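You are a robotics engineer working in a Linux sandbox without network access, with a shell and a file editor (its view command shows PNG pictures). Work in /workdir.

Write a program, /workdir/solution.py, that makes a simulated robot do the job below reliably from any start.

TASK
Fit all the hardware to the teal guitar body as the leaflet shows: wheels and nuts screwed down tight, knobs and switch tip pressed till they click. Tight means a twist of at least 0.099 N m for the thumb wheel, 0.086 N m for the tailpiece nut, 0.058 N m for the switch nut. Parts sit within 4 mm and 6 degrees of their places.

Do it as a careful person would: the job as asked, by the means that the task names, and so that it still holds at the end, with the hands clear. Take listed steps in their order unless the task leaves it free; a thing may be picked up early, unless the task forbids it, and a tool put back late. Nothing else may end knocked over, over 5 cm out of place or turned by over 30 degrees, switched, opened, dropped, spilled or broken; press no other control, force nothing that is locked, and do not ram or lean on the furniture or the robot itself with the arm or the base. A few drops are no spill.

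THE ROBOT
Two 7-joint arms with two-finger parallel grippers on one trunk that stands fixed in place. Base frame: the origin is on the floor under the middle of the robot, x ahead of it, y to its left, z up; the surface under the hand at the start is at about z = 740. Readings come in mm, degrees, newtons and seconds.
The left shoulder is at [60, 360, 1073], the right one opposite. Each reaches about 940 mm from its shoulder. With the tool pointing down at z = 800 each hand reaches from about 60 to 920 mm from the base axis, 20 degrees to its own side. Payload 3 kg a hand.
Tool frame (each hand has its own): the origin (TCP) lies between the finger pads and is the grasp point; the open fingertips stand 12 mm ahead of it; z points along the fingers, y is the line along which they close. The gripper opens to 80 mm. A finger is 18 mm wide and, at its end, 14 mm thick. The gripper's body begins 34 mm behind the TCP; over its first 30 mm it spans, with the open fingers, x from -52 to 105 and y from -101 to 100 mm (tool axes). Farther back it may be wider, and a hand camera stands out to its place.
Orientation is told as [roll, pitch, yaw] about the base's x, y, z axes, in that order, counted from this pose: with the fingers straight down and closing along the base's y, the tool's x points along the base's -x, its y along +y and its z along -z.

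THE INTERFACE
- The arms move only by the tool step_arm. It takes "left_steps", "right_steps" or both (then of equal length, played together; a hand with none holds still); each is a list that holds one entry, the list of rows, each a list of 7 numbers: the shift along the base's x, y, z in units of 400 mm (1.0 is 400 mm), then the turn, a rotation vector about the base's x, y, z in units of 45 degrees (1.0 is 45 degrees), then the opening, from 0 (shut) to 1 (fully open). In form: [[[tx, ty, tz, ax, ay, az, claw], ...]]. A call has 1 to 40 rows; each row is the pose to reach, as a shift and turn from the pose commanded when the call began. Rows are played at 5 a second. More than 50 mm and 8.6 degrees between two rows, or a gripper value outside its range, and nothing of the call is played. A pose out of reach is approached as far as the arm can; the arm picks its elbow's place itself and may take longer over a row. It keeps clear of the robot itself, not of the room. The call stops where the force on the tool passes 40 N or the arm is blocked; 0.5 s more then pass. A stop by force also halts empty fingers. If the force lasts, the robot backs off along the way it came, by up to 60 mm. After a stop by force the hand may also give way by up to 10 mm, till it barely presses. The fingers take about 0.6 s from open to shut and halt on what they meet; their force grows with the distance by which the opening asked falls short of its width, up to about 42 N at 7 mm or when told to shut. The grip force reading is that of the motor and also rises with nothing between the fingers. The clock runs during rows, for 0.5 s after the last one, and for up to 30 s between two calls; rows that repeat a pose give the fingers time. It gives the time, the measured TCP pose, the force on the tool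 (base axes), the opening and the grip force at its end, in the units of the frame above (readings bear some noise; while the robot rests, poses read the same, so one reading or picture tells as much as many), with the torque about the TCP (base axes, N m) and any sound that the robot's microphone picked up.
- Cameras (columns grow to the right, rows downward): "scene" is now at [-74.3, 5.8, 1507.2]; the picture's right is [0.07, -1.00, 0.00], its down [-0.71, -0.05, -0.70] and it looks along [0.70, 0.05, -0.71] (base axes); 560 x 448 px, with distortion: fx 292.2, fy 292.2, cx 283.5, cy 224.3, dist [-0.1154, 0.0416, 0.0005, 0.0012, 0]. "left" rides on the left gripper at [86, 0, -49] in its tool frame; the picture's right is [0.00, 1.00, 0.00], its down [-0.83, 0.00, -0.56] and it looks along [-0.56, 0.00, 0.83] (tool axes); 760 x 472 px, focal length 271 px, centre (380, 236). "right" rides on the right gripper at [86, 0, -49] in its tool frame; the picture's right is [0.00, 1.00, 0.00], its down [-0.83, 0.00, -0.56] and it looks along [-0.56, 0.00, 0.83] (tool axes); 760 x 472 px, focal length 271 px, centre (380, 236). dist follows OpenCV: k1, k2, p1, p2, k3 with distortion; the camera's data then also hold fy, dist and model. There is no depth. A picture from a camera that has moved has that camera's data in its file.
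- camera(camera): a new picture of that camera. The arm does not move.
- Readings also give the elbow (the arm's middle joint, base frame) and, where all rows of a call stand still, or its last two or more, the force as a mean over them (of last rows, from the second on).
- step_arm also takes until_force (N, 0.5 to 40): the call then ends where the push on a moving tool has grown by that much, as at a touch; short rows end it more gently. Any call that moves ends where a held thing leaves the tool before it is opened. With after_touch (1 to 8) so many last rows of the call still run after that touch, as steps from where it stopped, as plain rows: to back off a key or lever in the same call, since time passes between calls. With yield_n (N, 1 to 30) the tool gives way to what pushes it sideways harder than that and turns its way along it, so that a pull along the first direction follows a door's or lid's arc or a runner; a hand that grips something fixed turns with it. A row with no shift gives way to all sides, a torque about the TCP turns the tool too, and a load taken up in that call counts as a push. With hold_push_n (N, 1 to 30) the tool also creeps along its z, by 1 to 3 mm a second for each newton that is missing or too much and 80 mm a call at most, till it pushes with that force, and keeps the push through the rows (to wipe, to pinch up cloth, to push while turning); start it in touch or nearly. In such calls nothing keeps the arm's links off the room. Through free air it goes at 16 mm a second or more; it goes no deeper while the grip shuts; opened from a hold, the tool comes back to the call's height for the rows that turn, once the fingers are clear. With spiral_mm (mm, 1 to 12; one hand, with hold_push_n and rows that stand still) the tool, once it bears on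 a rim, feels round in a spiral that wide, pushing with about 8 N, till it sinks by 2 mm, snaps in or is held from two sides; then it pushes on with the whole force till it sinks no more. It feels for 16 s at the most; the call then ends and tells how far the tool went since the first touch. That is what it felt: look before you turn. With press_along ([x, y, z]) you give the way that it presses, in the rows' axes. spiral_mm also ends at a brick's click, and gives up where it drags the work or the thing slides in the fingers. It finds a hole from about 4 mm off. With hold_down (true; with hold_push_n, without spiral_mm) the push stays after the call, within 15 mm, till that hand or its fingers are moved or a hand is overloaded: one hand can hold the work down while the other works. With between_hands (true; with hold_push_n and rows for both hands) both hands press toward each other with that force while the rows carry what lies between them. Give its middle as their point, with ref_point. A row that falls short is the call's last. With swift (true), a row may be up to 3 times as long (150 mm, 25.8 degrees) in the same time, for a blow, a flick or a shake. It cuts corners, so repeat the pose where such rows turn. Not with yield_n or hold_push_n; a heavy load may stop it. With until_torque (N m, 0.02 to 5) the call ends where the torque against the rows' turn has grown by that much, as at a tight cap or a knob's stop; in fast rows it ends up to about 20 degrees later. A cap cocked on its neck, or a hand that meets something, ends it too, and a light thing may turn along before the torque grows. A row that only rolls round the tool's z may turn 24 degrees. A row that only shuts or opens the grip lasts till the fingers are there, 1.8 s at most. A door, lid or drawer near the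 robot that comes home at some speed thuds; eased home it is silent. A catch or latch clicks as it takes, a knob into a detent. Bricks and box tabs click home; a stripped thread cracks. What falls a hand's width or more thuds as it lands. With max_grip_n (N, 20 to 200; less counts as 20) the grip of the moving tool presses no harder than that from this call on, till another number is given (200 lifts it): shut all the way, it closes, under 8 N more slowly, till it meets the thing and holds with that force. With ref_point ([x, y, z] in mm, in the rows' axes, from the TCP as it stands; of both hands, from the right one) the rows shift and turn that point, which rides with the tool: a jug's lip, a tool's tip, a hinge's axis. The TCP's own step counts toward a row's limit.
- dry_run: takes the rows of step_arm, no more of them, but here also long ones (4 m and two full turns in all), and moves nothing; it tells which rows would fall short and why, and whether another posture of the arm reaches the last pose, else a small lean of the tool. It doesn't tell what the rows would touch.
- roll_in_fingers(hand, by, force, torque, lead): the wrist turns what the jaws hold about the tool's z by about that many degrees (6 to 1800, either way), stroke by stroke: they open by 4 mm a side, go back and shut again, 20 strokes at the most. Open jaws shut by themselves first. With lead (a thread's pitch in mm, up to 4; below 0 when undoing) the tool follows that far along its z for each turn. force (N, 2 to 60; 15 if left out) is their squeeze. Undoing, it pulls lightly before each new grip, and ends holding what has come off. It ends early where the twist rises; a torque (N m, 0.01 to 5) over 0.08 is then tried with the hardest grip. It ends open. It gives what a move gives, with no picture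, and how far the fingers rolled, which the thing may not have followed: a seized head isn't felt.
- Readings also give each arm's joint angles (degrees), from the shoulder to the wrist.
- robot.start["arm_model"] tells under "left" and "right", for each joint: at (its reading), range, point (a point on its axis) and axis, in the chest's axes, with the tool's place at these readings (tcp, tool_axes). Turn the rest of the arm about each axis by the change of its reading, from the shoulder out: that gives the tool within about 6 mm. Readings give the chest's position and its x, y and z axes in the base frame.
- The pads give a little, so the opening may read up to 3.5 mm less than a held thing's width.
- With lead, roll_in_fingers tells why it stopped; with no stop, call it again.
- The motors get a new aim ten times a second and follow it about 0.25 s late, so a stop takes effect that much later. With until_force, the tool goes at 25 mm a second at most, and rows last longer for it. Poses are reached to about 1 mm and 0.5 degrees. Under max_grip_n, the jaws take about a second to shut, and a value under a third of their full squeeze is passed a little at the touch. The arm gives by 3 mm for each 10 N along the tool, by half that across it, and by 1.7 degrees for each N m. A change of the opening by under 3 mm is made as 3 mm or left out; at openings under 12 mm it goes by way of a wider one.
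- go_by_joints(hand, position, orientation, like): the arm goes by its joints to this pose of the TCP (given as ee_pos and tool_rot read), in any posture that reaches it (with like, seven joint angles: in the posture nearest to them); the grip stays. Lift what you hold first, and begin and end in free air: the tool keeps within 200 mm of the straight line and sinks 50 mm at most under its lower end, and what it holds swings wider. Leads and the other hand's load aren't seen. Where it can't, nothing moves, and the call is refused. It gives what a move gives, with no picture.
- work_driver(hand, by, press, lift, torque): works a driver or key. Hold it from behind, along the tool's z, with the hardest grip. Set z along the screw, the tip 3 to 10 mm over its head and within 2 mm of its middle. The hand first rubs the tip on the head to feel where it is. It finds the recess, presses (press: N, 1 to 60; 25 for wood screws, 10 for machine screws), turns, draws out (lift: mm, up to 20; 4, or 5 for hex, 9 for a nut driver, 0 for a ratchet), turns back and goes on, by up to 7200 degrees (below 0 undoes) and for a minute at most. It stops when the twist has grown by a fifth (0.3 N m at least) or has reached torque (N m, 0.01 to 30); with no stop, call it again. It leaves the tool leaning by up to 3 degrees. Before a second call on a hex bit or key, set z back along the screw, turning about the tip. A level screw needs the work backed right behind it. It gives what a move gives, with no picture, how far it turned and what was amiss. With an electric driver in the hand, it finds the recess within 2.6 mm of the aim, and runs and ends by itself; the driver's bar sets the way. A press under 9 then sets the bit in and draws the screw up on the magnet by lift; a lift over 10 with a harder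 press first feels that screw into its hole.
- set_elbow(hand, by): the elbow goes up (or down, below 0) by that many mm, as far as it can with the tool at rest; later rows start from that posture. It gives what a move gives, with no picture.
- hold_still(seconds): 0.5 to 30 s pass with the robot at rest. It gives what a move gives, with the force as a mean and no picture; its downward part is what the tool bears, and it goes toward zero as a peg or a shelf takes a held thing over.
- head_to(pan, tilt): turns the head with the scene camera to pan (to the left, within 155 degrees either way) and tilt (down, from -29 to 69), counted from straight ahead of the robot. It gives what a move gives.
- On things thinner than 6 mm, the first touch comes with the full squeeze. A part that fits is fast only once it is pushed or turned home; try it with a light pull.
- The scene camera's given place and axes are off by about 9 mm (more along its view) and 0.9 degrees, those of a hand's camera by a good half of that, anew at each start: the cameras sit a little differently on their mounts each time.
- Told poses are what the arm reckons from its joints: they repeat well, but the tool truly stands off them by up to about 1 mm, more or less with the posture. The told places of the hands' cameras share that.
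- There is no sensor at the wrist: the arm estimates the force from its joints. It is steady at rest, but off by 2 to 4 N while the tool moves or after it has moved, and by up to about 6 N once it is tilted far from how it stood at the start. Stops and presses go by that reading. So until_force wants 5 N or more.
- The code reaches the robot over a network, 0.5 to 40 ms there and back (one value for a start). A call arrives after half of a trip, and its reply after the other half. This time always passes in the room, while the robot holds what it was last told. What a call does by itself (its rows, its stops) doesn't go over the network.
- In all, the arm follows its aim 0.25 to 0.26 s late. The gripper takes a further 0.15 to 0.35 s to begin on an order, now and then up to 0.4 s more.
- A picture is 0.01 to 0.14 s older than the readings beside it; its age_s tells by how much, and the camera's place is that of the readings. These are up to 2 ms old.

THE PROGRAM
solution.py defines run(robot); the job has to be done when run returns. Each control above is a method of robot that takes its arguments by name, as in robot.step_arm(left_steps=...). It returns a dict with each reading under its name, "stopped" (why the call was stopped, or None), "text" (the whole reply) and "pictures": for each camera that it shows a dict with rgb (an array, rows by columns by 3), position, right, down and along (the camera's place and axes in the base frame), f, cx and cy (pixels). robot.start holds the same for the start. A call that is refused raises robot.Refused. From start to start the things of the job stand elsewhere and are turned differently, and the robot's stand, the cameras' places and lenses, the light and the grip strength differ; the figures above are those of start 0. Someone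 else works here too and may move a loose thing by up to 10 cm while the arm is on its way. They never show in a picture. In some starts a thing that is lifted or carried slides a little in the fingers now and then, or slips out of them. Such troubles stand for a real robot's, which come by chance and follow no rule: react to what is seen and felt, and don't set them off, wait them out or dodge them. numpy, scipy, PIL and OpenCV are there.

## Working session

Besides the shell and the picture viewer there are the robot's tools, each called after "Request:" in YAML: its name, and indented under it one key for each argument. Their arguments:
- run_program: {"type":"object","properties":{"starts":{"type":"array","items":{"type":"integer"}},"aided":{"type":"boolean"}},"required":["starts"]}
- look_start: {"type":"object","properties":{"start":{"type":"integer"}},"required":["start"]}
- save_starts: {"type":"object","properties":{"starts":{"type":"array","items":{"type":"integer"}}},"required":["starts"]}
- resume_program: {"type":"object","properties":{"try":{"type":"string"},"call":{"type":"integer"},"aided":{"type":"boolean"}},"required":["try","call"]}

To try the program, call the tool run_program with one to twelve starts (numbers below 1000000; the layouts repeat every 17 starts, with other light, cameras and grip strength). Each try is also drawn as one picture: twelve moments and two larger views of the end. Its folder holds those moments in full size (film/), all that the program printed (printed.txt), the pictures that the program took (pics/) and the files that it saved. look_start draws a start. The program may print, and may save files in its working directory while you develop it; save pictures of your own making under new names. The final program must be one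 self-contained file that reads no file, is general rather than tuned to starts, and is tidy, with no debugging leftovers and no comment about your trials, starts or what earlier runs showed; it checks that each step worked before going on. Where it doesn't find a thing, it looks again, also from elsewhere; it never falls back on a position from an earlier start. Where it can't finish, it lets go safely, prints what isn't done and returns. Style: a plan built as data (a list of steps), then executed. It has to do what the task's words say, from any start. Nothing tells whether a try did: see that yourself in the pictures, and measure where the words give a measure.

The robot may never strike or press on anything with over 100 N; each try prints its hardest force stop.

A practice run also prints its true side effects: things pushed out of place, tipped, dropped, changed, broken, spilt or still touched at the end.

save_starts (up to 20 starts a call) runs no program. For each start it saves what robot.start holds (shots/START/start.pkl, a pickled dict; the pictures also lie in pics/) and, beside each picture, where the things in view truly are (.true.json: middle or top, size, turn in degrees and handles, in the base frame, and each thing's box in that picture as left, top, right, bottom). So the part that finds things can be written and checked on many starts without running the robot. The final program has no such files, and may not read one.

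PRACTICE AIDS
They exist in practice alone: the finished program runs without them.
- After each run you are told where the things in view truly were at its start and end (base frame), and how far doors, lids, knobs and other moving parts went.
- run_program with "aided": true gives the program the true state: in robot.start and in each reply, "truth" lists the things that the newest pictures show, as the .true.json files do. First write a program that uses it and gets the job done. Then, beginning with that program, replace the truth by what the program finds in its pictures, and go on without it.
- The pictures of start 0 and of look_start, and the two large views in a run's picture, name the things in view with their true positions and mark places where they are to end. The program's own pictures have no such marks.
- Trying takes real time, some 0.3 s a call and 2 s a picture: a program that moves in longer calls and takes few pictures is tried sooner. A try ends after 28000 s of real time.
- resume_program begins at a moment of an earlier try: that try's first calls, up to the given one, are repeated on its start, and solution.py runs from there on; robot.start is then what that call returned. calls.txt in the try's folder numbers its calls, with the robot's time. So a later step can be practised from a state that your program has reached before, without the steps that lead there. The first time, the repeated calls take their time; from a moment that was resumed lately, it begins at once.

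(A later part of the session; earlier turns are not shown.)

```bash
cd /workdir && cat src/60_bench.py
```

```text
# ---------------------------------------------------------------------------------------------
# What is known of the table, and planning among those things
# ---------------------------------------------------------------------------------------------

CARRY_LEVEL = BODY_TOP + 42
STEEPEST, FLATTEST = 50, -30


@dataclass(frozen=True)
class Grip:
    """A way to take a part: the tool's yaw from the part's, a skew on top of that, and its pitch.

    The TCP lies `along` from the part's middle, and the open fingers leave `room` on each side.
    A part that is put down from this grip is tilted less by `righting`.
    """
    turn: float
    pitch: float = 0.0
    skew: float = 0.0
    along: float = 0.0
    room: float = 7.0
    righting: int = 0

    def aim(self, part):
        x, y, base = carry(part.ground @ pose(yaw=self.turn), (self.along, 0, 0))
        hold = 0.6 * part.kind.extent(part.tilt)[2] if part.tilt == 90 or self.righting else part.kind.hold
        lowest = (base if part.on_body else TABLE) + fingers_below(self.pitch) + 0.8
        return np.array([x, y, max(base + hold, lowest), heading(part.ground) + self.turn + self.skew, self.pitch])

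    def opening(self, part):
        width, skew = part.kind.extent(part.tilt)[0 if self.turn % 180 else 1], np.radians(abs(self.skew))
        return min(80, round(width / np.cos(skew) + FINGER_WIDTH * np.tan(skew) + 2 * self.room))

    def held(self, part, aim):
        """The part in the tool's frame, once the fingers have closed at the aim and squared it."""
        squared = part.kind.lying(part.tilt, part.ground[:3, 3], aim[3] - self.turn % (part.turns or 1))
        frame = np.linalg.inv(tool_pose(aim)) @ squared.frame
        frame[1, 3] -= within(tool_pose(aim), squared.middle)[1]
        return Part(part.kind, frame, part.tilt - self.righting)


def grips_of(part, pitches, skews=(0,), alongs=(0,)):
    """Groups of grips with these pitches, skews and offsets at which the fingers span the part, the plainest first."""
    turns = (90, 270) if part.kind.long else range(0, 360, 90 if part.turns else 15)
    ways = sorted(itertools.product(pitches, skews, alongs), key=lambda way: np.abs(way).sum())
    return [[Grip(turn, pitch, *way, room) for turn in turns
             for way in set(itertools.product((skew, -skew), (along, -along)))]
            for (pitch, skew, along), room in itertools.product(ways, (7, 4))]


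def useful_grips(part):
    """Groups of grips with which the part can be set in or, where it has fallen over, be righted."""
    if part.tilt == 0:
        return grips_of(part, (0, 10, -10, 20, -20))
    if part.tilt == part.kind.tilt:
        return [[Grip(0, STEEPEST)]]
    turns = range(0, 360, part.turns or 15)
    return [[Grip(turn, STEEPEST, along=5, room=room, righting=90) for turn in turns] for room in (7, 4)]


def moving_grips(part):
    """Groups of grips with which the part can be moved to another spot."""
    alongs = (0,) if part.tilt == 90 else (0, 15, 30) if part.kind.long else (0, 6)
    return grips_of(part, (0, 10, -10, 20, -20, 30, -28, 38, 46, 50), (0, 20, 35, 50) if part.turns else (0,), alongs)


class Bench:
    """The body, the loose parts and the fixed things, and ways for a hand among them."""

    def __init__(self):
        self.body, self.front, self.sides, self.leaflet = None, None, None, None
        self.loose, self.fixtures, self.stand, self.lumps = [], [], [], []
        self.caution, self.out_of_reach = 1.0, []

    def furnish(self, front, sides, leaflet, width):
        """Takes note of the table, and of the wall, the sill and the leaflet with its prop, with margins."""
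        self.front, self.sides = front, sides
        self.leaflet = span((0, 195), (-width / 2, width / 2), (0, 300)).placed(leaflet)
        self.fixtures = [span((front + 595, 2000), (-2000, 2000), (0, 2000)),
                         span((front + 534, 2000), (leaflet[1, 3], 2000), (847, 888))]
        self.fixtures += [span((-4, depth), (-half, half), (-8, 301)).placed(leaflet @ LEAFLET_FACE)
                          for depth, half in ((12, width / 2 + 3), (180, width / 2 - 80))]

    def note_parts(self, parts):
        """Takes these as the loose parts. A part that lies on its stand tells where that is."""
        self.loose = parts
        for part in parts:
            if part.on_stand and part.score > 0.45:
                self.stand = [Solid(size, pose((*part.middle[:2], TABLE))) for size in ((60, 9), (24, 26))]

    def exchange(self, part, *others):
        """Takes these, or nothing, in the place of a loose part."""
        self.note_parts([known for known in self.loose if known is not part] + list(others))

    def as_known(self, part):
        """The part as it was put down, where its two ends look alike."""
        exchanged = any(known.kind is part.kind and apart(known.middle, part.middle) < 22
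                        and known.frame[:3, 2] @ part.frame[:3, 2] < -0.5 for known in self.loose)
        return part.reversed if exchanged and not part.kind.spots else part

    def may_lie(self, part):
        """Whether a loose part can lie like that: on bare table, on its stand, on the body or in a pocket."""
        point, (x, y, base) = part.middle[None], part.ground[:3, 3]
        if not part.on_body:
            return (self.front < x < self.front + 590 and self.sides[0] < y < self.sides[1]
                    and self.body.off_outline(point)[0] > 4 and self.leaflet.distance(point)[0] > 2
                    and (part.on_stand or all(solid.distance(point)[0] > 0 for solid in self.stand)))
        pocket = self.body.pocket_at(point[0]) if part.solid.round else None
        return (abs(base - (pocket or self.body).frame[2, 3]) < 3 and self.body.off_outline(point)[0] < 0
                and all(solid.distance(point)[0] > 4 for solid in self.body.solids))

    @property
    def solids(self):
        loose = [part.solid for part in self.loose if part.score > 0.45]
        return self.fixtures + self.stand + self.lumps + loose + (self.body.solids if self.body else [])

    def clearance(self, aims, opening, held=None):
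        """The least room round the hand and what it holds, at these aims.

        Room over the table counts tenfold, as its height is well known.
        """
        points = hand_points(round(opening))
        points = np.vstack([points, held.solid.surface(8)]) if held else points
        points = np.vstack([carry(tool_pose(aim), points) for aim in aims])
        low = points[points[:, 2] < CARRY_LEVEL + 10]
        rooms = [30, 10 * (points[:, 2].min() - TABLE)] + [solid.distance(points).min() for solid in self.fixtures]
        if len(low) and self.body:
            rooms.append(self.body.room(low).min())
            bounds = span(*zip(low.min(0), low.max(0)))
            rooms += [solid.distance(low).min() for solid in self.solids[len(self.fixtures):]
                      if bounds.distance(solid.frame[None, :3, 3])[0] < 30 + max(solid.size)]
        return min(rooms)

    def above(self, aim, held=None):
        """The aim, drawn back till the hand and what it holds pass over everything."""
        points = hand_points(40) if held is None else np.vstack([hand_points(40), held.solid.surface(30)])
        return backed(aim, aim[2] + CARRY_LEVEL - carry(tool_pose(aim), points)[:, 2].min())

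    def approach_room(self, arm, aim, opening):
        """The room that the open hand has on its way down to the aim; none at all where it doesn't reach."""
        top = self.above(aim)
        if not (arm.reaches(aim, self.caution) and arm.reaches(top, self.caution / 2)) or any(
                other is arm and (np.abs(goal - top) < 25).all() for other, goal in self.out_of_reach):
            return -np.inf
        room = self.clearance([aim], opening)
        if room < -3:
            return room
        return min(room, self.clearance(between([aim, top], 20, 1), opening))

    def route(self, arm, goal, opening):
        """Aims that lead the hand from where it is to the goal, clear of everything."""
        start, level = arm.aim, max(arm.aim[2], goal[2])
        need = min(6, *(self.clearance([aim], opening, arm.held) - 1 for aim in (start, goal)))
        depths = (420, 520) if self.front is None else self.front + np.array([300, 220, 140, 60])
        detours = [[np.r_[x, start[1], level, a[3:]], np.r_[x, goal[1], level, b[3:]]]
                   for a, b in ((start, goal), (start, start), (goal, goal)) for x in depths]
        for spare in (0.0, None):
            for detour in [[]] + detours:
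                stations = between([start, *detour, goal], 20, 10)
                if ((spare is None or all(arm.reaches(aim, spare) for aim in stations))
                        and all(self.clearance([aim], opening, arm.held) >= need for aim in stations)
                        and arm.can_follow([*detour, goal])):
                    return [*detour, goal]
        self.out_of_reach.append((arm, goal))
        raise Trouble(f'no way is clear for the {arm.side} hand')

    def best_grip(self, arm, part, grips):
        """Of these grips the one with most room that winds the wrist least, or None."""
        def merit(grip):
            aim = arm.wind(grip.aim(part))
            room = self.approach_room(arm, aim, grip.opening(part))
            return -np.inf if room < 2.5 * self.caution else min(room, grip.room - 0.7) - abs(aim[3] - arm.bearing(aim)) / 150
        merits = [merit(grip) for grip in grips]
        return grips[int(np.argmax(merits))] if np.isfinite(max(merits)) else None

    def seat_aim(self, arm, step, held, yaw, height):
        """The aim that brings the held part to a height over its place, as far as the fingers allow."""
        aim = arm.wind(aim_of(self.body.frame @ step.frame(height, yaw) @ np.linalg.inv(held.frame)))
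        return lifted(aim, max(0, self.body.frame[2, 3] + fingers_below(aim[4]) + 0.9 - aim[2]))

    def seat_yaw(self, arm, step, held, least):
        """The yaw on the body at which that hand sets the held part in best, with at least that room; or None."""
        def merit(yaw):
            aim = self.seat_aim(arm, step, held, yaw, step.start)
            over = self.seat_aim(arm, step, held, yaw, CARRY_LEVEL - BODY_TOP)
            room = self.approach_room(arm, aim, held.width + 5) if arm.reaches(over) else -np.inf
            view_off = apart(carry(pose(aim[:3], aim[3]), (60, 0, 0)), self.body.frame[:3, 3])
            return -np.inf if room < least else min(room, 7) - view_off / 60 - abs(aim[3] - arm.bearing(aim)) / 150
        yaws = range(0, 360, 15) if step.kind.solid.round else (0, 180)
        merits = [merit(yaw) for yaw in yaws]
        return yaws[int(np.argmax(merits))] if np.isfinite(max(merits)) else None

    def useful_grip(self, arms, part, step):
        """An arm and a grip that take the part and set it in or right it; or None."""
        for arm, grips in itertools.product(arms, useful_grips(part)):
            grip = self.best_grip(arm, part, grips)
            if grip and (grip.righting or self.seat_yaw(arm, step, grip.held(part, grip.aim(part)), 0) is not None):
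                return arm, grip
        return None

    def put_downs(self, arm, held, near):
        """Aims at which the hand can put the held part on bare table, nearest first, and the part as it would lie."""
        _, _, _, turn, pitch = aim_of(np.linalg.inv(held.ground))
        pitch = max(pitch, FLATTEST)
        in_hand = replace(held, frame=tool_pose((0, 0, 0, turn, pitch)) @ held.frame)
        bottom = carry(in_hand.frame, held.kind.solid.corners())[:, 2].min()
        offset = np.r_[-in_hand.middle[:2], max(0.3 - bottom, fingers_below(pitch) + 0.8)]
        spots = level_grid((self.front + 210, np.mean(self.sides)), (130, np.ptp(self.sides) / 2 - 90), 28, TABLE + 4)
        spots = spots.reshape(-1, 3)
        room = np.min([self.body.off_outline(spots)] + [solid.distance(spots) for solid in (self.leaflet, *self.solids)],
                      axis=0) - max(held.kind.solid.size) / 2
        costs = np.linalg.norm(spots[:, :2] - near[:2], axis=1) - 6 * np.minimum(room, 45)
        for spot in spots[[i for i in np.argsort(costs) if room[i] > 12]]:
            for yaw in sorted(range(-180, 180, 30), key=abs):
                part = held.kind.lying(held.tilt, (*spot[:2], TABLE), yaw)
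                aim = arm.wind(np.r_[carry(part.ground, offset), yaw + turn, pitch])
                if arm.reaches(aim, 2) and self.approach_room(arm, aim, min(80, held.width + 20)) > 5:
                    yield aim, part

    def way_to_take(self, arms, part, step):
        """An arm and a grip for the part, and an aim to put it down at if it can't be set in at once; or None."""
        useful = self.useful_grip(arms, part, step)
        if useful and not useful[1].righting:
            return (*useful, None)
        daring, others = copy.copy(self), copy.copy(self)
        daring.caution, others.loose = 0.25, [other for other in self.loose if other is not part]
        ways = ((arm, bench.best_grip(arm, part, grips))
                for bench, arm, grips in itertools.product((self, daring), arms, moving_grips(part)))
        near = (part.middle + 2 * carry(self.body.frame, (*step.place, 0))) / 3
        for arm, grip in itertools.chain([useful] if useful else [], ways):
            put_downs = others.put_downs(arm, grip.held(part, grip.aim(part)), near) if grip else ()
            for aim, staged in itertools.islice(put_downs, 0, 600, 1 if part.turns or grip is None or grip.righting else 5):
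                if others.useful_grip(arms, staged, step):
                    return arm, grip, aim
        return None

    def viewpoint(self, arms, point, eye):
        """An arm and an aim that have the point in sight from near the eye; or None."""
        ways = [(arm, arm.wind(self.above(np.r_[carry(pose(point, yaw), (shift, 0, 0)), yaw, pitch])))
                for arm in arms for yaw in range(0, 360, 20) for pitch, shift in ((0, 0), (25, 0), (50, 0), (50, 45))]
        ways.sort(key=lambda way: np.linalg.norm(carry(tool_pose(way[1]), HAND_CAMERA[:3, 3]) - eye) + 25 * arms.index(way[0]))
        return next((way for way in ways if self.approach_room(*way, 80) > 8), None)

    def upright_aims(self, arm, step, height, opening):
        """The longest run of yaws at which the upright hand has room over the step's place, as aims."""
        at = carry(self.body.frame, (*step.place, height))
        aims = [np.r_[at, arm.bearing(at) + wound, 0] for wound in arm.mid_wrist + np.arange(-144, 145, 12)]
        free = [arm.reaches(aim, 0.5) and arm.reaches(self.above(aim), 0.5)
                and self.clearance([aim, lifted(aim, 15)], opening) > 1 for aim in aims]
        runs = [[aim for aim, _ in run] for fits, run in itertools.groupby(zip(aims, free), lambda pair: pair[1]) if fits]
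        return max(runs, key=len, default=[])
```

```bash
cd /workdir && sed -n 1,290p src/70_job.py
```

```text
# ---------------------------------------------------------------------------------------------
# The job
# ---------------------------------------------------------------------------------------------

TRIES = 6
SPOT_CONTRAST = 0.27


class Job:
    """`arm` is the arm at work. Parts of the `upset` kinds may have fallen, and may lie any way up."""

    def __init__(self, robot):
        self.robot, self.bench = robot, Bench()
        self.arms = [Arm(robot, 'left'), Arm(robot, 'right')]
        self.to_do, self.upset = list(PLAN), set()

    # Getting about

    def arms_near(self, point):
        return sorted(self.arms, key=lambda arm: apart(arm.shoulder, point))

    def withdraw(self, arm):
        """Draws the hand up from among the things."""
        top = self.bench.above(arm.aim, arm.held)
        if top[2] > arm.aim[2] + 2:
            arm.go(top, stride=20)

    def drive(self, arm, goal, opening):
        """Takes the hand to the goal. A shoulder that has wound up is unwound first, far from the leaflet."""
        self.withdraw(arm)
        if abs(arm.joints[0]) > 120 and self.bench.front:
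            note('unwind', arm.side, arm.joints)
            arm.go(np.r_[min(arm.aim[0], self.bench.front + 150), arm.aim[1], arm.rest[2], arm.aim[3:]])
            arm.unwind()
        arm.opening = arm.opening if opening is None else opening
        arm.move(*self.bench.route(arm, goal, arm.gap if opening is None else opening))

    def park(self, arm):
        if np.abs(arm.aim - arm.rest).max() > 10:
            self.drive(arm, arm.rest, None)

    def travel(self, arm, goal, opening=None):
        """Parks the other arm and takes this hand to the goal."""
        self.park(self.arms[arm is self.arms[0]])
        self.arm = arm
        self.drive(arm, goal, opening)

    def look_from(self, eye, pitch, yaw=0.0, opening=80, arm=None):
        """A view from that point, or from as near to it as the hand has room and reach."""
        arm = arm or self.arms_near(eye)[0]
        wanted = camera_aim(eye, yaw, pitch)
        for aim in np.linspace(wanted, (450, 300 * arm.sign, *wanted[2:]), 15):
            if arm.reaches(aim, 0.5) and self.bench.clearance([aim], opening) > 15:
                break
        self.travel(arm, aim, opening)
        return arm.look()

    # Looking

    def spot_body(self):
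        """Roughly where the body lies, as the scene camera sees it with the arms out of the way."""
        for arm in self.arms:
            self.park(arm)
        for pan, tilt in ((0, 50), (30, 45), (-30, 45), (0, 65)):
            self.robot.head_to(pan=pan, tilt=tilt)
            centre = spot_teal(View(self.robot.camera(camera='scene')['pictures']['scene']))
            if centre is not None:
                return centre
        raise Trouble('the guitar body is not in sight')

    def calibrate_camera(self, arm):
        """Finds the body, and how this hand's camera sits on its mount. Gives a view of the body."""
        for height in (190, 170, 210):
            centre = self.spot_body() if self.bench.body is None or height != 190 else self.bench.body.frame[:3, 3]
            views = [self.look_from(carry(pose(centre, yaw), (-85, 0, height)), 0, yaw, opening, arm)
                     for yaw, opening in ((0, 80), (-90 * arm.sign, 24))]
            mount, body = mount_from_pads(views), Body(None)
            views[0].remount(mount)
            body.frame, _ = body.search(views[0], centre[:2], 90, range(0, 360, 3))
            mount, share = calibrate(views, body, mount)
            note('calibrated', arm.side, mount, share, body.frame[:3, 3], heading(body.frame))
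            if share > 0.68:
                arm.mount, self.bench.body = mount, body
                return views[0]
        raise Trouble(f"the {arm.side} camera doesn't show the guitar body clearly")

    def survey(self):
        """Finds the body, the table, the leaflet and the loose parts."""
        bench = self.bench
        middle = [self.calibrate_camera(arm) for arm in self.arms]
        x, y = bench.body.frame[:2, 3]
        views = {sign: [self.look_from((x + dx, y + sign * dy, z), pitch) for dx, dy, z, pitch in
                        ((-140, 140, 1010, 25), (-75, 350, 1070, 20))] for sign in (-1, 1)}
        wide = [views[-1][1], views[1][1]]
        front = find_table_front(wide, bench.body) or find_table_front(
            [self.look_from((x - 170, y + dy, 1030), 20) for dy in (300, -300)], bench.body)
        if front is None:
            raise Trouble("the table's edge is not in sight")
        sides = [find_table_side(views[sign], front, y, sign) for sign in (-1, 1)]
        leaflet, share = find_leaflet(middle + wide, front + 600, bench.body)
        note('room', front, sides, leaflet[:2, 3], heading(leaflet), share)
        if share > 0.5:
            bench.furnish(front, sides, leaflet, 420)
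        else:
            bench.furnish(front, sides, pose((front + 365, y, TABLE)), 700)
        for sign in (1, -1):
            views[sign].append(self.look_from((x + 75, y + sign * 350, 1020), 0))
            self.take_stock(views[sign], (front + 295, y + sign * 290), (295, 290))

    def take_stock(self, views, centre, half, on_body=False):
        """Brings the list of loose parts up to date within a patch of the table or of the body."""
        bench, wanted = self.bench, [step.kind for step in self.to_do]
        screens, patches = bench.body.bulk, [(centre, half, TABLE)]
        if on_body:
            floors = [carry(bench.body.frame, pocket.frame[:3, 3]) for pocket in POCKETS]
            screens, patches = screens + bench.body.solids, [(centre, half, BODY_TOP)] + [(at[:2], 36, at[2]) for at in floors]
        models = [kind.lying(tilt) for kind in KINDS if kind in wanted and (kind in self.upset or not on_body)
                  for tilt in (0, 90) if tilt == kind.tilt or kind in self.upset and kind.may_tip]
        known = [appraise(part, views, screens) if (np.abs(part.middle[:2] - centre) < half).all()
                 and part.on_body == on_body else part for part in bench.loose]
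        found = [bench.as_known(part) for patch in patches for part in find_parts(views, models, *patch, bench.may_lie, screens)]
        bench.note_parts(likeliest(known + found, wanted))
        note('stock', [(part.kind.name, part.tilt, *part.middle.round().tolist(), round(part.score, 2)) for part in bench.loose])

    def look_round(self, point):
        """Takes stock of the table round a point, from two sides."""
        views = [self.look_from((point[0] + dx, point[1] + dy, z), pitch)
                 for dx, dy, z, pitch in ((-110, 50, 980, 10), (-20, -50, 970, 25))]
        self.take_stock(views, point[:2], (150, 170))

    def look_again(self, part):
        """Takes stock of the body or the table, wherever the part was last seen."""
        if part.on_body:
            self.look_over_body()
        else:
            self.look_round(part.middle)

    def find(self, kind):
        """The likeliest loose part of a kind. Where none is known, the table and the body are searched."""
        def candidates(least):
            return [part for part in self.bench.loose if part.kind is kind and part.score > least]
        middle = self.bench.body.frame[1, 3]
        patches = [np.array([self.bench.front + dx, middle + side * dy]) for side in (1, -1)
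                   for dx, dy in ((130, 400), (400, 400), (400, 140), (130, 140))]
        for patch in [*(patches[::-1] if kind.solid.round else patches), None]:
            if not candidates(0.45):
                self.upset.add(kind)
                self.look_over_body() if patch is None else self.look_round(patch)
        if not candidates(0):
            raise Trouble(f'no {kind.name} is in sight')
        return max(candidates(0), key=lambda part: part.score)

    def look_over_body(self):
        """Finds the body anew, wherever it has gone, and any loose part that lies on it."""
        body, views = self.bench.body, []
        for along, back, height in ((-70, 60, 180), (70, 60, 180), (0, 100, 230)):
            view = self.look_from(carry(body.frame, (along, 0, height)) - (back, 0, 0), 10)
            frame, share = body.track(view, body.frame)
            if share < 0.6:
                frame, share = body.search(view, body.frame[:2, 3], 130, heading(body.frame) + np.arange(-60, 61, 3))
            note('body anew', frame[:3, 3], heading(frame), share)
            if share > 0.55:
                body.frame, views = frame, views + [view]
            if len(views) == 2:
                break
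        if not views:
            raise Trouble('the guitar body is not where it was')
        self.take_stock(views, body.frame[:2, 3], (200, 200), on_body=True)

    def track_body(self, view, doubtful=()):
        """Follows the body's small shifts in a close view. The doubtful solids may stand on it."""
        body = self.bench.body
        body.doubtful = doubtful
        frame, share = body.track(view, pose((*body.frame[:2, 3], BODY_TOP), heading(body.frame)))
        note('track', frame[:3, 3], heading(frame), share)
        if share < 0.45:
            raise Trouble('the guitar body is not where it was')
        body.frame = frame

    def which_way_up(self, part):
        """The part as it really lies, judged by the end at which its hole or its poles show."""
        face, guesses, contrasts = 1 if part.kind.spots[0][2] else -1, (part, part.reversed), {}
        for side in (face, -face):
            way = self.bench.viewpoint(self.arms_near(part.middle), part.middle, carry(part.ground, (100 * side, 0, 130)))
            if way is None or max(contrasts.values(), default=0) > 1.5 * SPOT_CONTRAST:
                break
            self.travel(*way, 80)
            view = self.arm.look()
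            sight = (view.eye - part.middle) / np.linalg.norm(view.eye - part.middle)
            for guess in guesses:
                if face * guess.frame[:3, 2] @ sight > 0.35:
                    contrast = spot_contrast(refine(guess, [view], reaches=(7, 5, 3, 2, 1.5)), view)
                    contrasts[guess] = max(contrast, contrasts.get(guess, 0))
        note('which way', part.kind.name, part.tilt, [round(contrasts.get(guess, -1), 2) for guess in guesses])
        best = max(guesses, key=lambda guess: contrasts.get(guess, SPOT_CONTRAST))
        self.bench.exchange(part, best)
        return best

    def inspect(self, arm, part):
        """Looks closely at a loose part. Gives it as it really is and lies, or None if it is gone."""
        view, base = arm.look(), part.ground[2, 3]
        screens = self.bench.body.bulk + self.bench.body.solids

        def fitted(kind, near):
            guess = kind.lying(part.tilt, (*near.middle[:2], base), heading(part.ground))
            reaches = (7, 5, 3, 2, 1.5) if near is part else (4, 3, 2, 1.5)
            return appraise(refine(guess, [view], screens, reaches), [view], screens)
        nearby = [part, *itertools.islice(propose(view, part, part.middle[:2], 16, base), 4)]
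        match, fit = max(((shape_match(fit, view, screens)[0], fit) for fit in (fitted(part.kind, near) for near in nearby)),
                         key=lambda pair: pair[0])
        trusted = part.score > 0.65
        fit.score = max(fit.score, 0.8 * match * trusted)
        rivals = [fitted(kind, fit) for kind in KINDS if kind is not part.kind and kind.solid.round == part.solid.round
                  and np.allclose(kind.solid.half[:2], part.solid.half[:2], rtol=0.3) and not (part.tilt or part.on_body)]
        best = max([fit, *rivals], key=lambda guess: guess.score + 0.1 * (trusted and guess is fit))
        note('inspect', part.kind.name, best.middle, best.middle - part.middle, round(match, 2), [(g.kind.name, round(g.score, 2)) for g in [fit, *rivals]])
        seen = [best] if best.score > 0.4 else []
        self.bench.exchange(part, *seen)
        return best if seen else None

    def height_in_place(self, arm, step, heights):
        """The height at which the view shows the step's part at its place, near one of these; or None."""
        view, body = arm.look(), self.bench.body
        self.track_body(view, [step.kind.solid.placed(step.frame(height)) for height in heights])
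        screens = body.bulk + [solid.placed(body.frame) for solid in body.parts.values()]
        fits = [refine(Part(step.kind, body.frame @ step.frame(height)), [view], screens, (4, 3, 2, 1.5),
                       (0.7, 0.7, 1.5, 0.7, 0.7)) for height in heights]
        match, fit = max(((shape_match(fit, view, screens)[0], fit) for fit in fits), key=lambda pair: pair[0])
        match += 0.2 * (step.kind.colour == 'orange') * (colour_match(fit, view) - 0.3)
        x, y, height = within(body.frame, fit.frame[:3, 3])
        note('in place', step.kind.name, round(match, 2), np.array([x - step.place[0], y - step.place[1], height]))
        return height if match > 0.48 and apart((x, y), step.place) < 2.5 else None

    # Handling

    def pick_up(self, step):
        """Gets a part for the step into a hand that can set it in, moving or righting it first if need be."""
        bench = self.bench
        for _ in range(TRIES + 4):
            part = self.find(step.kind)
            if part.kind.spots and (part.tilt or part.kind in self.upset):
                part = self.which_way_up(part)
            way = bench.way_to_take(self.arms_near(part.middle), part, step)
            if way is None:
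                if pocket := bench.body.pocket_at(part.middle):
                    self.draw_to_middle(part, pocket)
                part.score = min(part.score, 0.4)
                self.look_again(part)
                continue
            arm, grip, put_down = way
            note('way', step.kind.name, part.middle, part.tilt, arm.side, grip, put_down)
            aim = arm.wind(grip.aim(part))
            self.travel(arm, bench.above(aim), grip.opening(part))
            if not arm.feel_to(backed(aim, aim[2] + 42)):
                raise Trouble(f'something stands in the way to the {step.kind.name}')
            seen = self.inspect(arm, part)
            if seen is None:
                self.look_again(part)
            elif (seen.kind is part.kind and apart(seen.middle, part.middle) < 6
                  and abs(wrap(heading(seen.ground) - heading(part.ground))) < 15):
                self.take(arm, seen, grip)
                if put_down is None:
                    return arm
                self.put_down(arm, put_down)
        raise Trouble(f'the {step.kind.name} could not be picked up')

    def draw_to_middle(self, part, pocket):
        """Presses on a part that lies at a pocket's wall, and draws it to where the fingers can get round it."""
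        offset, leeway = within(pocket.frame, part.middle)[:2], pocket.half[:2] - (15.5, 10.5)
        start = np.clip(offset, -leeway, leeway)
        start, end = (carry(pocket.frame, (*at, 0))[:2] for at in (start, np.clip(start - offset, -leeway, leeway)))
        ways = [(arm, arm.wind(np.r_[start, part.top + FINGERTIP + 4, heading(pocket.frame) + turn, 0]))
                for arm in self.arms_near(part.middle) for turn in (90, -90)]
        arm, aim = max(ways, key=lambda way: min(self.bench.approach_room(*way, 0), 0.5) - abs(way[0].winding(way[1])) / 500)
        note('drag', offset, arm.side, aim)
        self.travel(arm, self.bench.above(aim), 0)
        if arm.feel_to(aim) and not arm.feel_to(lifted(aim, -9), stride=2):
            arm.go(np.r_[end, arm.aim[2:]], stride=2, hold_push_n=10)
        arm.go(lifted(arm.aim, 15))

    def take(self, arm, part, grip):
        """Lowers the open hand round the part, shuts it and lifts."""
        aim = arm.wind(grip.aim(part))
        if not arm.feel_to(backed(aim, aim[2] + 35), aim) and arm.aim[2] > aim[2] + 1.5:
            raise Trouble(f'the fingers met something beside the {part.kind.name}')
        if part.top < aim[2] - fingers_below(aim[4]) + 2:
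            arm.go(lifted(aim, -1.3))
        held = grip.held(part, arm.aim)
        arm.close()
```

```bash
cd /workdir && sed -n 291,510p src/70_job.py; cat debug.py
```

```text
        note('took', part.kind.name, arm.aim - aim, arm.gap)
        self.bench.exchange(part)
        if not arm.spans(held.width, skewed=bool(grip.skew)):
            arm.open(grip.opening(part))
            raise Trouble(f'the fingers did not get hold of the {part.kind.name}')
        arm.held = held
        arm.move(lifted(aim, 12), self.bench.above(lifted(aim, 12), held), stride=15)

    def put_down(self, arm, aim):
        """Puts the held part down at the aim, and notes where it lies."""
        held = arm.held
        self.travel(arm, self.bench.above(lifted(aim, 12), held))
        arm.feel_to(lifted(aim, 12), aim)
        if arm.aim[2] > aim[2] + 12:
            self.bench.lumps.append(Solid((30, 20), pose((*aim[:2], TABLE))))
            raise Trouble('something lies where a part was to be put down')
        at, yaw = carry(arm.tool, held.middle), heading(arm.tool @ held.ground)
        arm.open(arm.gap + 14)
        self.withdraw(arm)
        self.bench.loose.append(held.kind.lying(held.tilt, (*at[:2], TABLE), yaw))
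        self.look_round(at)

    def check_hold(self, arm, view):
        """Corrects how the part sits in the fingers, where the view shows that clearly."""
        fit = refine(Part(arm.held.kind, view.tool @ arm.held.frame), [view], (), (8, 6, 4, 3, 2, 1.5),
                     (1.5, 1.5, 1.0, 0.5, 2))
        match, _ = shape_match(fit, view)
        seen = Part(fit.kind, np.linalg.inv(view.tool) @ fit.frame)
        note('hold', round(match, 2), seen.middle - arm.held.middle,
             Rotation.from_matrix(seen.frame[:3, :3] @ arm.held.frame[:3, :3].T).as_rotvec(degrees=True), arm.gap)
        if match > 0.4:
            arm.held = replace(arm.held, frame=pose((seen.middle - arm.held.middle) * (1, 0, 1)) @ arm.held.frame)
        view.blinds += [fit.solid]

    def set_in(self, arm, step):
        """Sets the held part in at its place and lets go of it."""
        bench = self.bench
        yaw = bench.seat_yaw(arm, step, arm.held, -2)
        if yaw is None:
            raise Trouble(f'there is no room to set the {step.kind.name} in')

        def aim(height):
            return bench.seat_aim(arm, step, arm.held, yaw, height)

        def depth():
            return within(bench.body.frame, carry(arm.tool, arm.held.frame[:3, 3]))[2]
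        for _ in range(3):
            over = aim(CARRY_LEVEL - BODY_TOP)
            self.travel(arm, np.r_[over[:4], max(over[4], 0)])
            view = arm.look()
            self.check_hold(arm, view)
            self.track_body(view)
            over = aim(CARRY_LEVEL - BODY_TOP)
            arm.move(over)
            sank = arm.feel_to(aim(step.entry + 3)) and arm.feel_to(aim(step.start), stride=2)
            note('lowered', sank, depth(), arm.aim - aim(step.start), arm.push)
            if depth() > step.entry - 2:
                arm.stay(10, hold_push_n=8, spiral_mm=3, press_along=[0, 0, -1])
                note('spiral', depth(), arm.aim - aim(step.start), arm.push)
            if arm.aim[2] - aim(step.start)[2] < max(2.5, 0.4 * (step.entry - step.start)):
                arm.open(arm.gap + 6)
                arm.go(lifted(arm.aim, 12), bench.above(lifted(arm.aim, 12)), stride=15)
                return
            arm.go(over, stride=15)
        raise Trouble(f'the {step.kind.name} does not go in')

    def hand_over_place(self, step, height, opening):
        """Brings an upright hand over the step's place. Gives the arm and the aims that it has room for."""
        choices = [(arm, self.bench.upright_aims(arm, step, height, opening)) for arm in self.arms]
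        arm, aims = max(choices, key=lambda choice: min(len(choice[1]), 15) + 0.5 * (choice[0] is self.arm))
        if not aims:
            raise Trouble(f'no hand has room over the {step.kind.name}')
        centre = self.bench.body.frame[:3, 3]
        facing = min(aims, key=lambda aim: apart(carry(pose(aim[:3], aim[3]), (60, 0, 0)), centre)
                     + (0.3 * abs(aim[3] - arm.aim[3]) if arm is self.arm else 0))
        self.travel(arm, self.bench.above(facing), opening)
        return arm, aims

    def screw(self, step):
        """Runs the part down with a light grip, then tightens it till the twist is well over what is asked."""
        kind = step.kind
        width, lowest = kind.solid.size[0], step.seat + 0.3 * kind.solid.height + FINGERTIP
        arm, aims = self.hand_over_place(step, lowest, width + 8)
        height = self.height_in_place(arm, step, (step.start, step.seat))
        if height is None:
            raise Trouble(f'the {kind.name} is not on its thread')
        first = np.r_[carry(self.bench.body.frame, (*step.place, lowest + step.lead)), aims[-1][3:]]
        sweep = first[3] - aims[0][3]
        arm.move(lifted(first, arm.aim[2] - first[2]))
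        if not arm.feel_to(first):
            raise Trouble(f'the fingers met something beside the {kind.name}')

        def grasp(force):
            arm.close(force)
            if not arm.spans(width):
                raise Trouble(f'the fingers did not get hold of the {kind.name}')

        def stroke(force, by, swing):
            """Turns the part, and tells the twist that falls away as the fingers open."""
            if arm.aim[3] - by < first[3] - sweep - 2:
                arm.roll(first[3] - arm.aim[3], arm.aim[2] - first[2])
                arm.move(first)
            grasp(force)
            arm.roll(-by, step.lead * by / 360, swing)
            twist = arm.twist
            arm.open(width + 8)
            note('stroke', force, by, round(twist - arm.twist, 3), arm.aim[:3] - first[:3])
            return twist - arm.twist
        turns = (step.start - step.seat) / step.lead + 0.3
        for force, share in ((FIRM_GRIP, 1), (FULL_GRIP, 0.3), (FULL_GRIP, 0.7)):
            for _ in range(int(np.ceil(360 * share * turns / sweep))):
                stroke(LIGHT_GRIP, sweep, 23)
            tight = (count for count in range(6) if stroke(force, 12, 2.5) > step.tight + 0.04)
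            if len(list(itertools.islice(tight, 2))) == 2:
                self.withdraw(arm)
                return
            grasp(FIRM_GRIP)
            gripped = arm.aim
            if arm.feel_to(lifted(gripped, 8), stride=1) and arm.spans(width):
                upside_down = height < (step.start + step.seat) / 2
                loose = kind.lying(180 * upside_down, carry(self.bench.body.frame, (*step.place, height)))
                arm.held = Grip(0).held(loose, gripped)
                raise Trouble(f'the {kind.name} does not take its thread')
            arm.open(width + 8)
            arm.move(gripped)
        raise Trouble(f'the {kind.name} does not come tight')

    def press(self, step):
        """Presses on the part with the shut fingers, harder and harder, till it clicks."""
        top = step.start + step.kind.solid.height + FINGERTIP
        arm, _ = self.hand_over_place(step, top, 50)
        height = self.height_in_place(arm, step, (step.start, step.start + 4))
        if height is None:
            raise Trouble(f'the {step.kind.name} is not on its shaft')
        at = carry(self.bench.body.frame, (*step.place, top))
        arm.move(np.r_[at[:2], max(arm.aim[2], at[2] + 14), arm.aim[3:]])
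        arm.close(LIGHT_GRIP)
        arm.feel_to(np.r_[at[:2], at[2] - 6, arm.aim[3:]], stride=2)
        for _ in range(25):
            note('press', arm.aim[2] - at[2], arm.push, arm.clicked)
            if arm.clicked or arm.push > 37 or not arm.go(lifted(arm.aim, -1.5)):
                break
        arm.go(np.r_[at[:2], at[2] + 20, arm.aim[3:]], stride=15)
        if not arm.clicked:
            raise Trouble(f'the {step.kind.name} did not click')

    def is_in(self, step, heights):
        """Looks whether the step's part is at its place, at about one of these heights."""
        arm, aims = self.hand_over_place(step, 35, 80)
        for aim in (None, aims[len(aims) // 4], aims[3 * len(aims) // 4]):
            if aim is not None:
                self.travel(arm, self.bench.above(aim))
            height = self.height_in_place(arm, step, heights)
            if height is not None and min(heights) - 2.5 < height < max(heights) + 2.5:
                return True
        return False

    def recover(self, step, mishap):
        """Frees the hand and sees how things stand after a trouble. Tells whether the part is at its place."""
        self.upset.add(step.kind)
        self.let_go()
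        self.look_over_body()
        if self.is_in(step, (step.start, step.seat)):
            return True
        self.look_round(mishap)
        return False

    def carry_out(self, step):
        """Does one step of the plan, and tries again after a trouble."""
        mishap = None
        for _ in range(TRIES):
            try:
                if mishap is None or not self.recover(step, mishap):
                    for arm in self.arms:
                        arm.clicked = False
                    self.set_in(self.pick_up(step), step)
                if step.finish != 'rest':
                    getattr(self, step.finish)(step)
                if not self.is_in(step, (step.seat,)):
                    raise Trouble(f'the {step.kind.name} is not seated')
                self.bench.body.parts[step] = step.kind.solid.placed(step.frame(step.seat))
                self.to_do.remove(step)
                return
            except Trouble as trouble:
                print(f'{step.kind.name}: {trouble}; looking again')
                mishap = self.arm.aim[:3]
        raise Trouble(f'the {step.kind.name} could not be fitted')

    def let_go(self):
        """Frees the working hand: a held part goes on the table, anything else stays where it is."""
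        arm = self.arm
        if arm.held is None and arm.opening == 0 and arm.gap > 3:
            arm.open(arm.gap + 8)
        self.withdraw(arm)
        for _ in range(3):
            if arm.held:
                with contextlib.suppress(Trouble, StopIteration):
                    self.put_down(arm, next(self.bench.put_downs(arm, arm.held, arm.aim))[0])


def run(robot):
    job = Job(robot)
    try:
        job.survey()
        for step in PLAN:
            job.carry_out(step)
            note('DONE', step.kind.name)
    except Trouble as trouble:
        print(f'Stopping: {trouble}.')
    with contextlib.suppress(Trouble):
        job.let_go()
    for arm in job.arms:
        with contextlib.suppress(Trouble):
            job.park(arm)
    print('Not done: ' + ', '.join(step.kind.name for step in job.to_do) if job.to_do else 'All the hardware is fitted.')


# ---- development only ----
import json as _json, time as _time
np.set_printoptions(precision=1, suppress=True, linewidth=250)
SUBSETS = {}
_PLAN = list(PLAN)
_S = {'t0': _time.time(), 't': 0.0, 'n': 0, 'log': None}
def note(*a):
    if _S['log'] is None: _S['log'] = open('log.txt', 'w')
    _S['log'].write(f"[{_S['t']:.0f} #{_S['n']} r{_time.time() - _S['t0']:.0f}] " + ' '.join(f'{x:.2f}' if isinstance(x, float) else str(x) for x in a) + '\n'); _S['log'].flush()
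class _Robot:
    def __init__(s, r): s.r = r; s.start = r.start; s.Refused = r.Refused
    def __getattr__(s, name):
        def call(**kw):
            out = getattr(s.r, name)(**kw); _S['n'] += 1; _S['t'] = out.get('t', _S['t'])
            extra = [l for l in out['text'].split('\n') if l.startswith(('heard', 'stopped')) or ('short' in l and name != 'dry_run') or 'first touch' in l]
            if extra: note('   >', name, ' / '.join(extra)[:170])
            for side in ('left', 'right'): _S[side] = out.get(side + '_joint angles', _S.get(side, 0))
            if out.get('truth'): _S['truth'] = out['truth']
            return out
        return call
_look = Arm.look
def _look2(self):
    import pickle
    v = _look(self); k = _S['k'] = _S.get('k', 0) + 1; job = _S['job']; b = job.bench.body
    cv2.imwrite(f'v{k:03d}.png', np.asarray(v.picture['rgb'])[..., ::-1])
    pickle.dump(dict(pic={a: x for a, x in v.picture.items() if a != 'rgb'}, aim=self.aim, gap=self.gap, mount=self.mount, side=self.side, truth=_S.get('truth'),
                     held=self.held and (self.held.kind.name, self.held.frame), body=b and b.frame, done=[_PLAN.index(st) for st in _PLAN if st not in job.to_do]), open(f'v{k:03d}.pkl', 'wb'))
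    note('look', k, self.side, self.aim, np.round(_S.get(self.side, 0)).astype(int))
    return v
Arm.look = _look2
_init = Job.__init__
def _init2(self, robot): _init(self, robot); _S['job'] = self; self.to_do = list(_PLAN)
Job.__init__ = _init2
_print = print
def print(*a): _print(f"[{_S['t']:.0f}]", *a); note('PRINT', *a)
_run = run
def run(robot):
    import os, re
    global TRIES
    t0 = _time.time(); note('cwd', os.getcwd())
    m = re.search(r'start(\d+)', os.getcwd())
    if m and int(m[1]) in SUBSETS: PLAN[:] = [PLAN[i] for i in SUBSETS[int(m[1])]]; TRIES = 2
    try: _run(_Robot(robot))
    except Exception:
        import traceback; print(traceback.format_exc()[-900:])
    note('real', _time.time() - t0)
RESUME = None
def _table(job): return [*KINDS, *_PLAN, job.robot, *job.arms]
def _save(job):
    import pickle
    class P(pickle.Pickler):
        def persistent_id(s, o): return next((i for i, t in enumerate(_table(job)) if t is o), None)
    b = job.bench
    def flat(parts): return [(p.kind, p.frame, p.tilt, p.score) for p in parts]
    def solids(S): return [(s.size, s.frame) for s in S]
    with open(f"state{_S['n']:04d}.pkl", 'wb') as f:
        P(f).dump(dict(frame=b.body.frame, front=b.front, sides=b.sides, upset=job.upset, fixtures=solids(b.fixtures), leaflet=solids([b.leaflet]), stands=solids(b.stand), loose=flat(b.loose),
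                       mounts=[a.mount for a in job.arms], to_do=job.to_do, arm=job.arm, done=list(b.body.parts)))
def _load(job):
    import pickle
    class U(pickle.Unpickler):
        def persistent_load(s, i): return _table(job)[i]
    d = U(open(RESUME, 'rb')).load(); b = job.bench
    b.body = Body(d['frame']); b.front = d["front"]; b.sides = d["sides"]; job.upset = d["upset"]; b.fixtures = [Solid(*s) for s in d['fixtures']]; b.leaflet = Solid(*d['leaflet'][0]); b.stand = [Solid(*s) for s in d['stands']]
    b.loose = [Part(*p) for p in d['loose']]; job.to_do = d['to_do']; job.arm = d['arm']; PLAN[:] = d['to_do']
    for a, m in zip(job.arms, d['mounts']): a.mount = m
    for st in d['done']: b.body.parts[st] = st.kind.solid.placed(st.frame(st.seat))
_survey, _carry = Job.survey, Job.carry_out
Job.survey = lambda self: _load(self) if RESUME else _survey(self)
def _carry2(self, step): _save(self); _carry(self, step)
Job.carry_out = _carry2
FLIPS = {}
class _Flipped(Exception): pass
def _flip(job, step, tilt):
    """Test harness: lays a part on its side / upside down by regrasps, then forgets that."""
    b = job.bench; part = job.find(step.kind); job.upset.add(step.kind); b.exchange(part, part.reversed); at = [part.middle]
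    def find(kind):
        part = min((p for p in b.loose if p.kind is kind), key=lambda p: apart(p.middle, at[0]))
        if part.tilt == 180 - tilt: raise _Flipped
        return part
    def put_down(arm, aim): at[0] = aim[:3]; Job.put_down(job, arm, aim)
    def as_known(part):
        return part.reversed if any(k.kind is part.kind and apart(k.middle, part.middle) < 22 and k.frame[:3, 2] @ part.frame[:3, 2] < -0.5 for k in b.loose) else part
    job.find, job.put_down, job.which_way_up, b.as_known = find, put_down, lambda p: p, as_known
    try: job.pick_up(step)
    except _Flipped: pass
    del job.find, job.put_down, job.which_way_up, b.as_known
    b.loose = [p for p in b.loose if apart(p.middle, at[0]) > 30]; note('FLIPPED', step.kind.name, tilt); job.look_round(at[0])
def _carry3(self, step):
    import os, re
    global TRIES
    tilt = FLIPS.get((int(re.search(r'start(\d+)', os.getcwd())[1]), _PLAN.index(step))) if FLIPS else None
    if tilt: TRIES = 4; _flip(self, step, tilt)
    _carry2(self, step)
Job.carry_out = _carry3

DROPS = {}
_play = Arm.play
def _play2(self, rows, **o):
    """Test harness: lets go of the part in mid-carry, as a slip would."""
    if self.held and _S.get('drop') and _S.get('carrying') and len(rows) > 3:
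        n = max(1, int(_S.pop('drop') * (len(rows) - 1)))
        st = [[*map(float, r), 0.0] for r in rows[:n]] + [[*map(float, r), min(1, (self.gap + 10) / 80)] for r in (list(rows) + [rows[-1]] * 4)[n:n + 4]]
        self.read(self.robot.step_arm(**{f'{self.side}_steps': [st]})); note('DROPPED', self.held.kind.name, self.aim); rows = np.zeros((4, 6))
    return _play(self, rows, **o)
Arm.play = _play2
_set_in = Job.set_in
def _set_in2(self, arm, step):
    _S['carrying'] = True
    try: _set_in(self, arm, step)
    finally: _S['carrying'] = False
Job.set_in = _set_in2
def _carry4(self, step):
    import os, re
    global TRIES
    k, i = int(re.search(r'start(\d+)', os.getcwd())[1]), _PLAN.index(step)
    if i not in DROPS.get(k, ()): return _carry3(self, step)
    _S['drop'] = np.random.default_rng(100 * k + i).uniform(0.15, 1); TRIES = 3
    try: _carry3(self, step)
    except Trouble as e: print('FAILED', e); self.let_go()
Job.carry_out = _carry4
```

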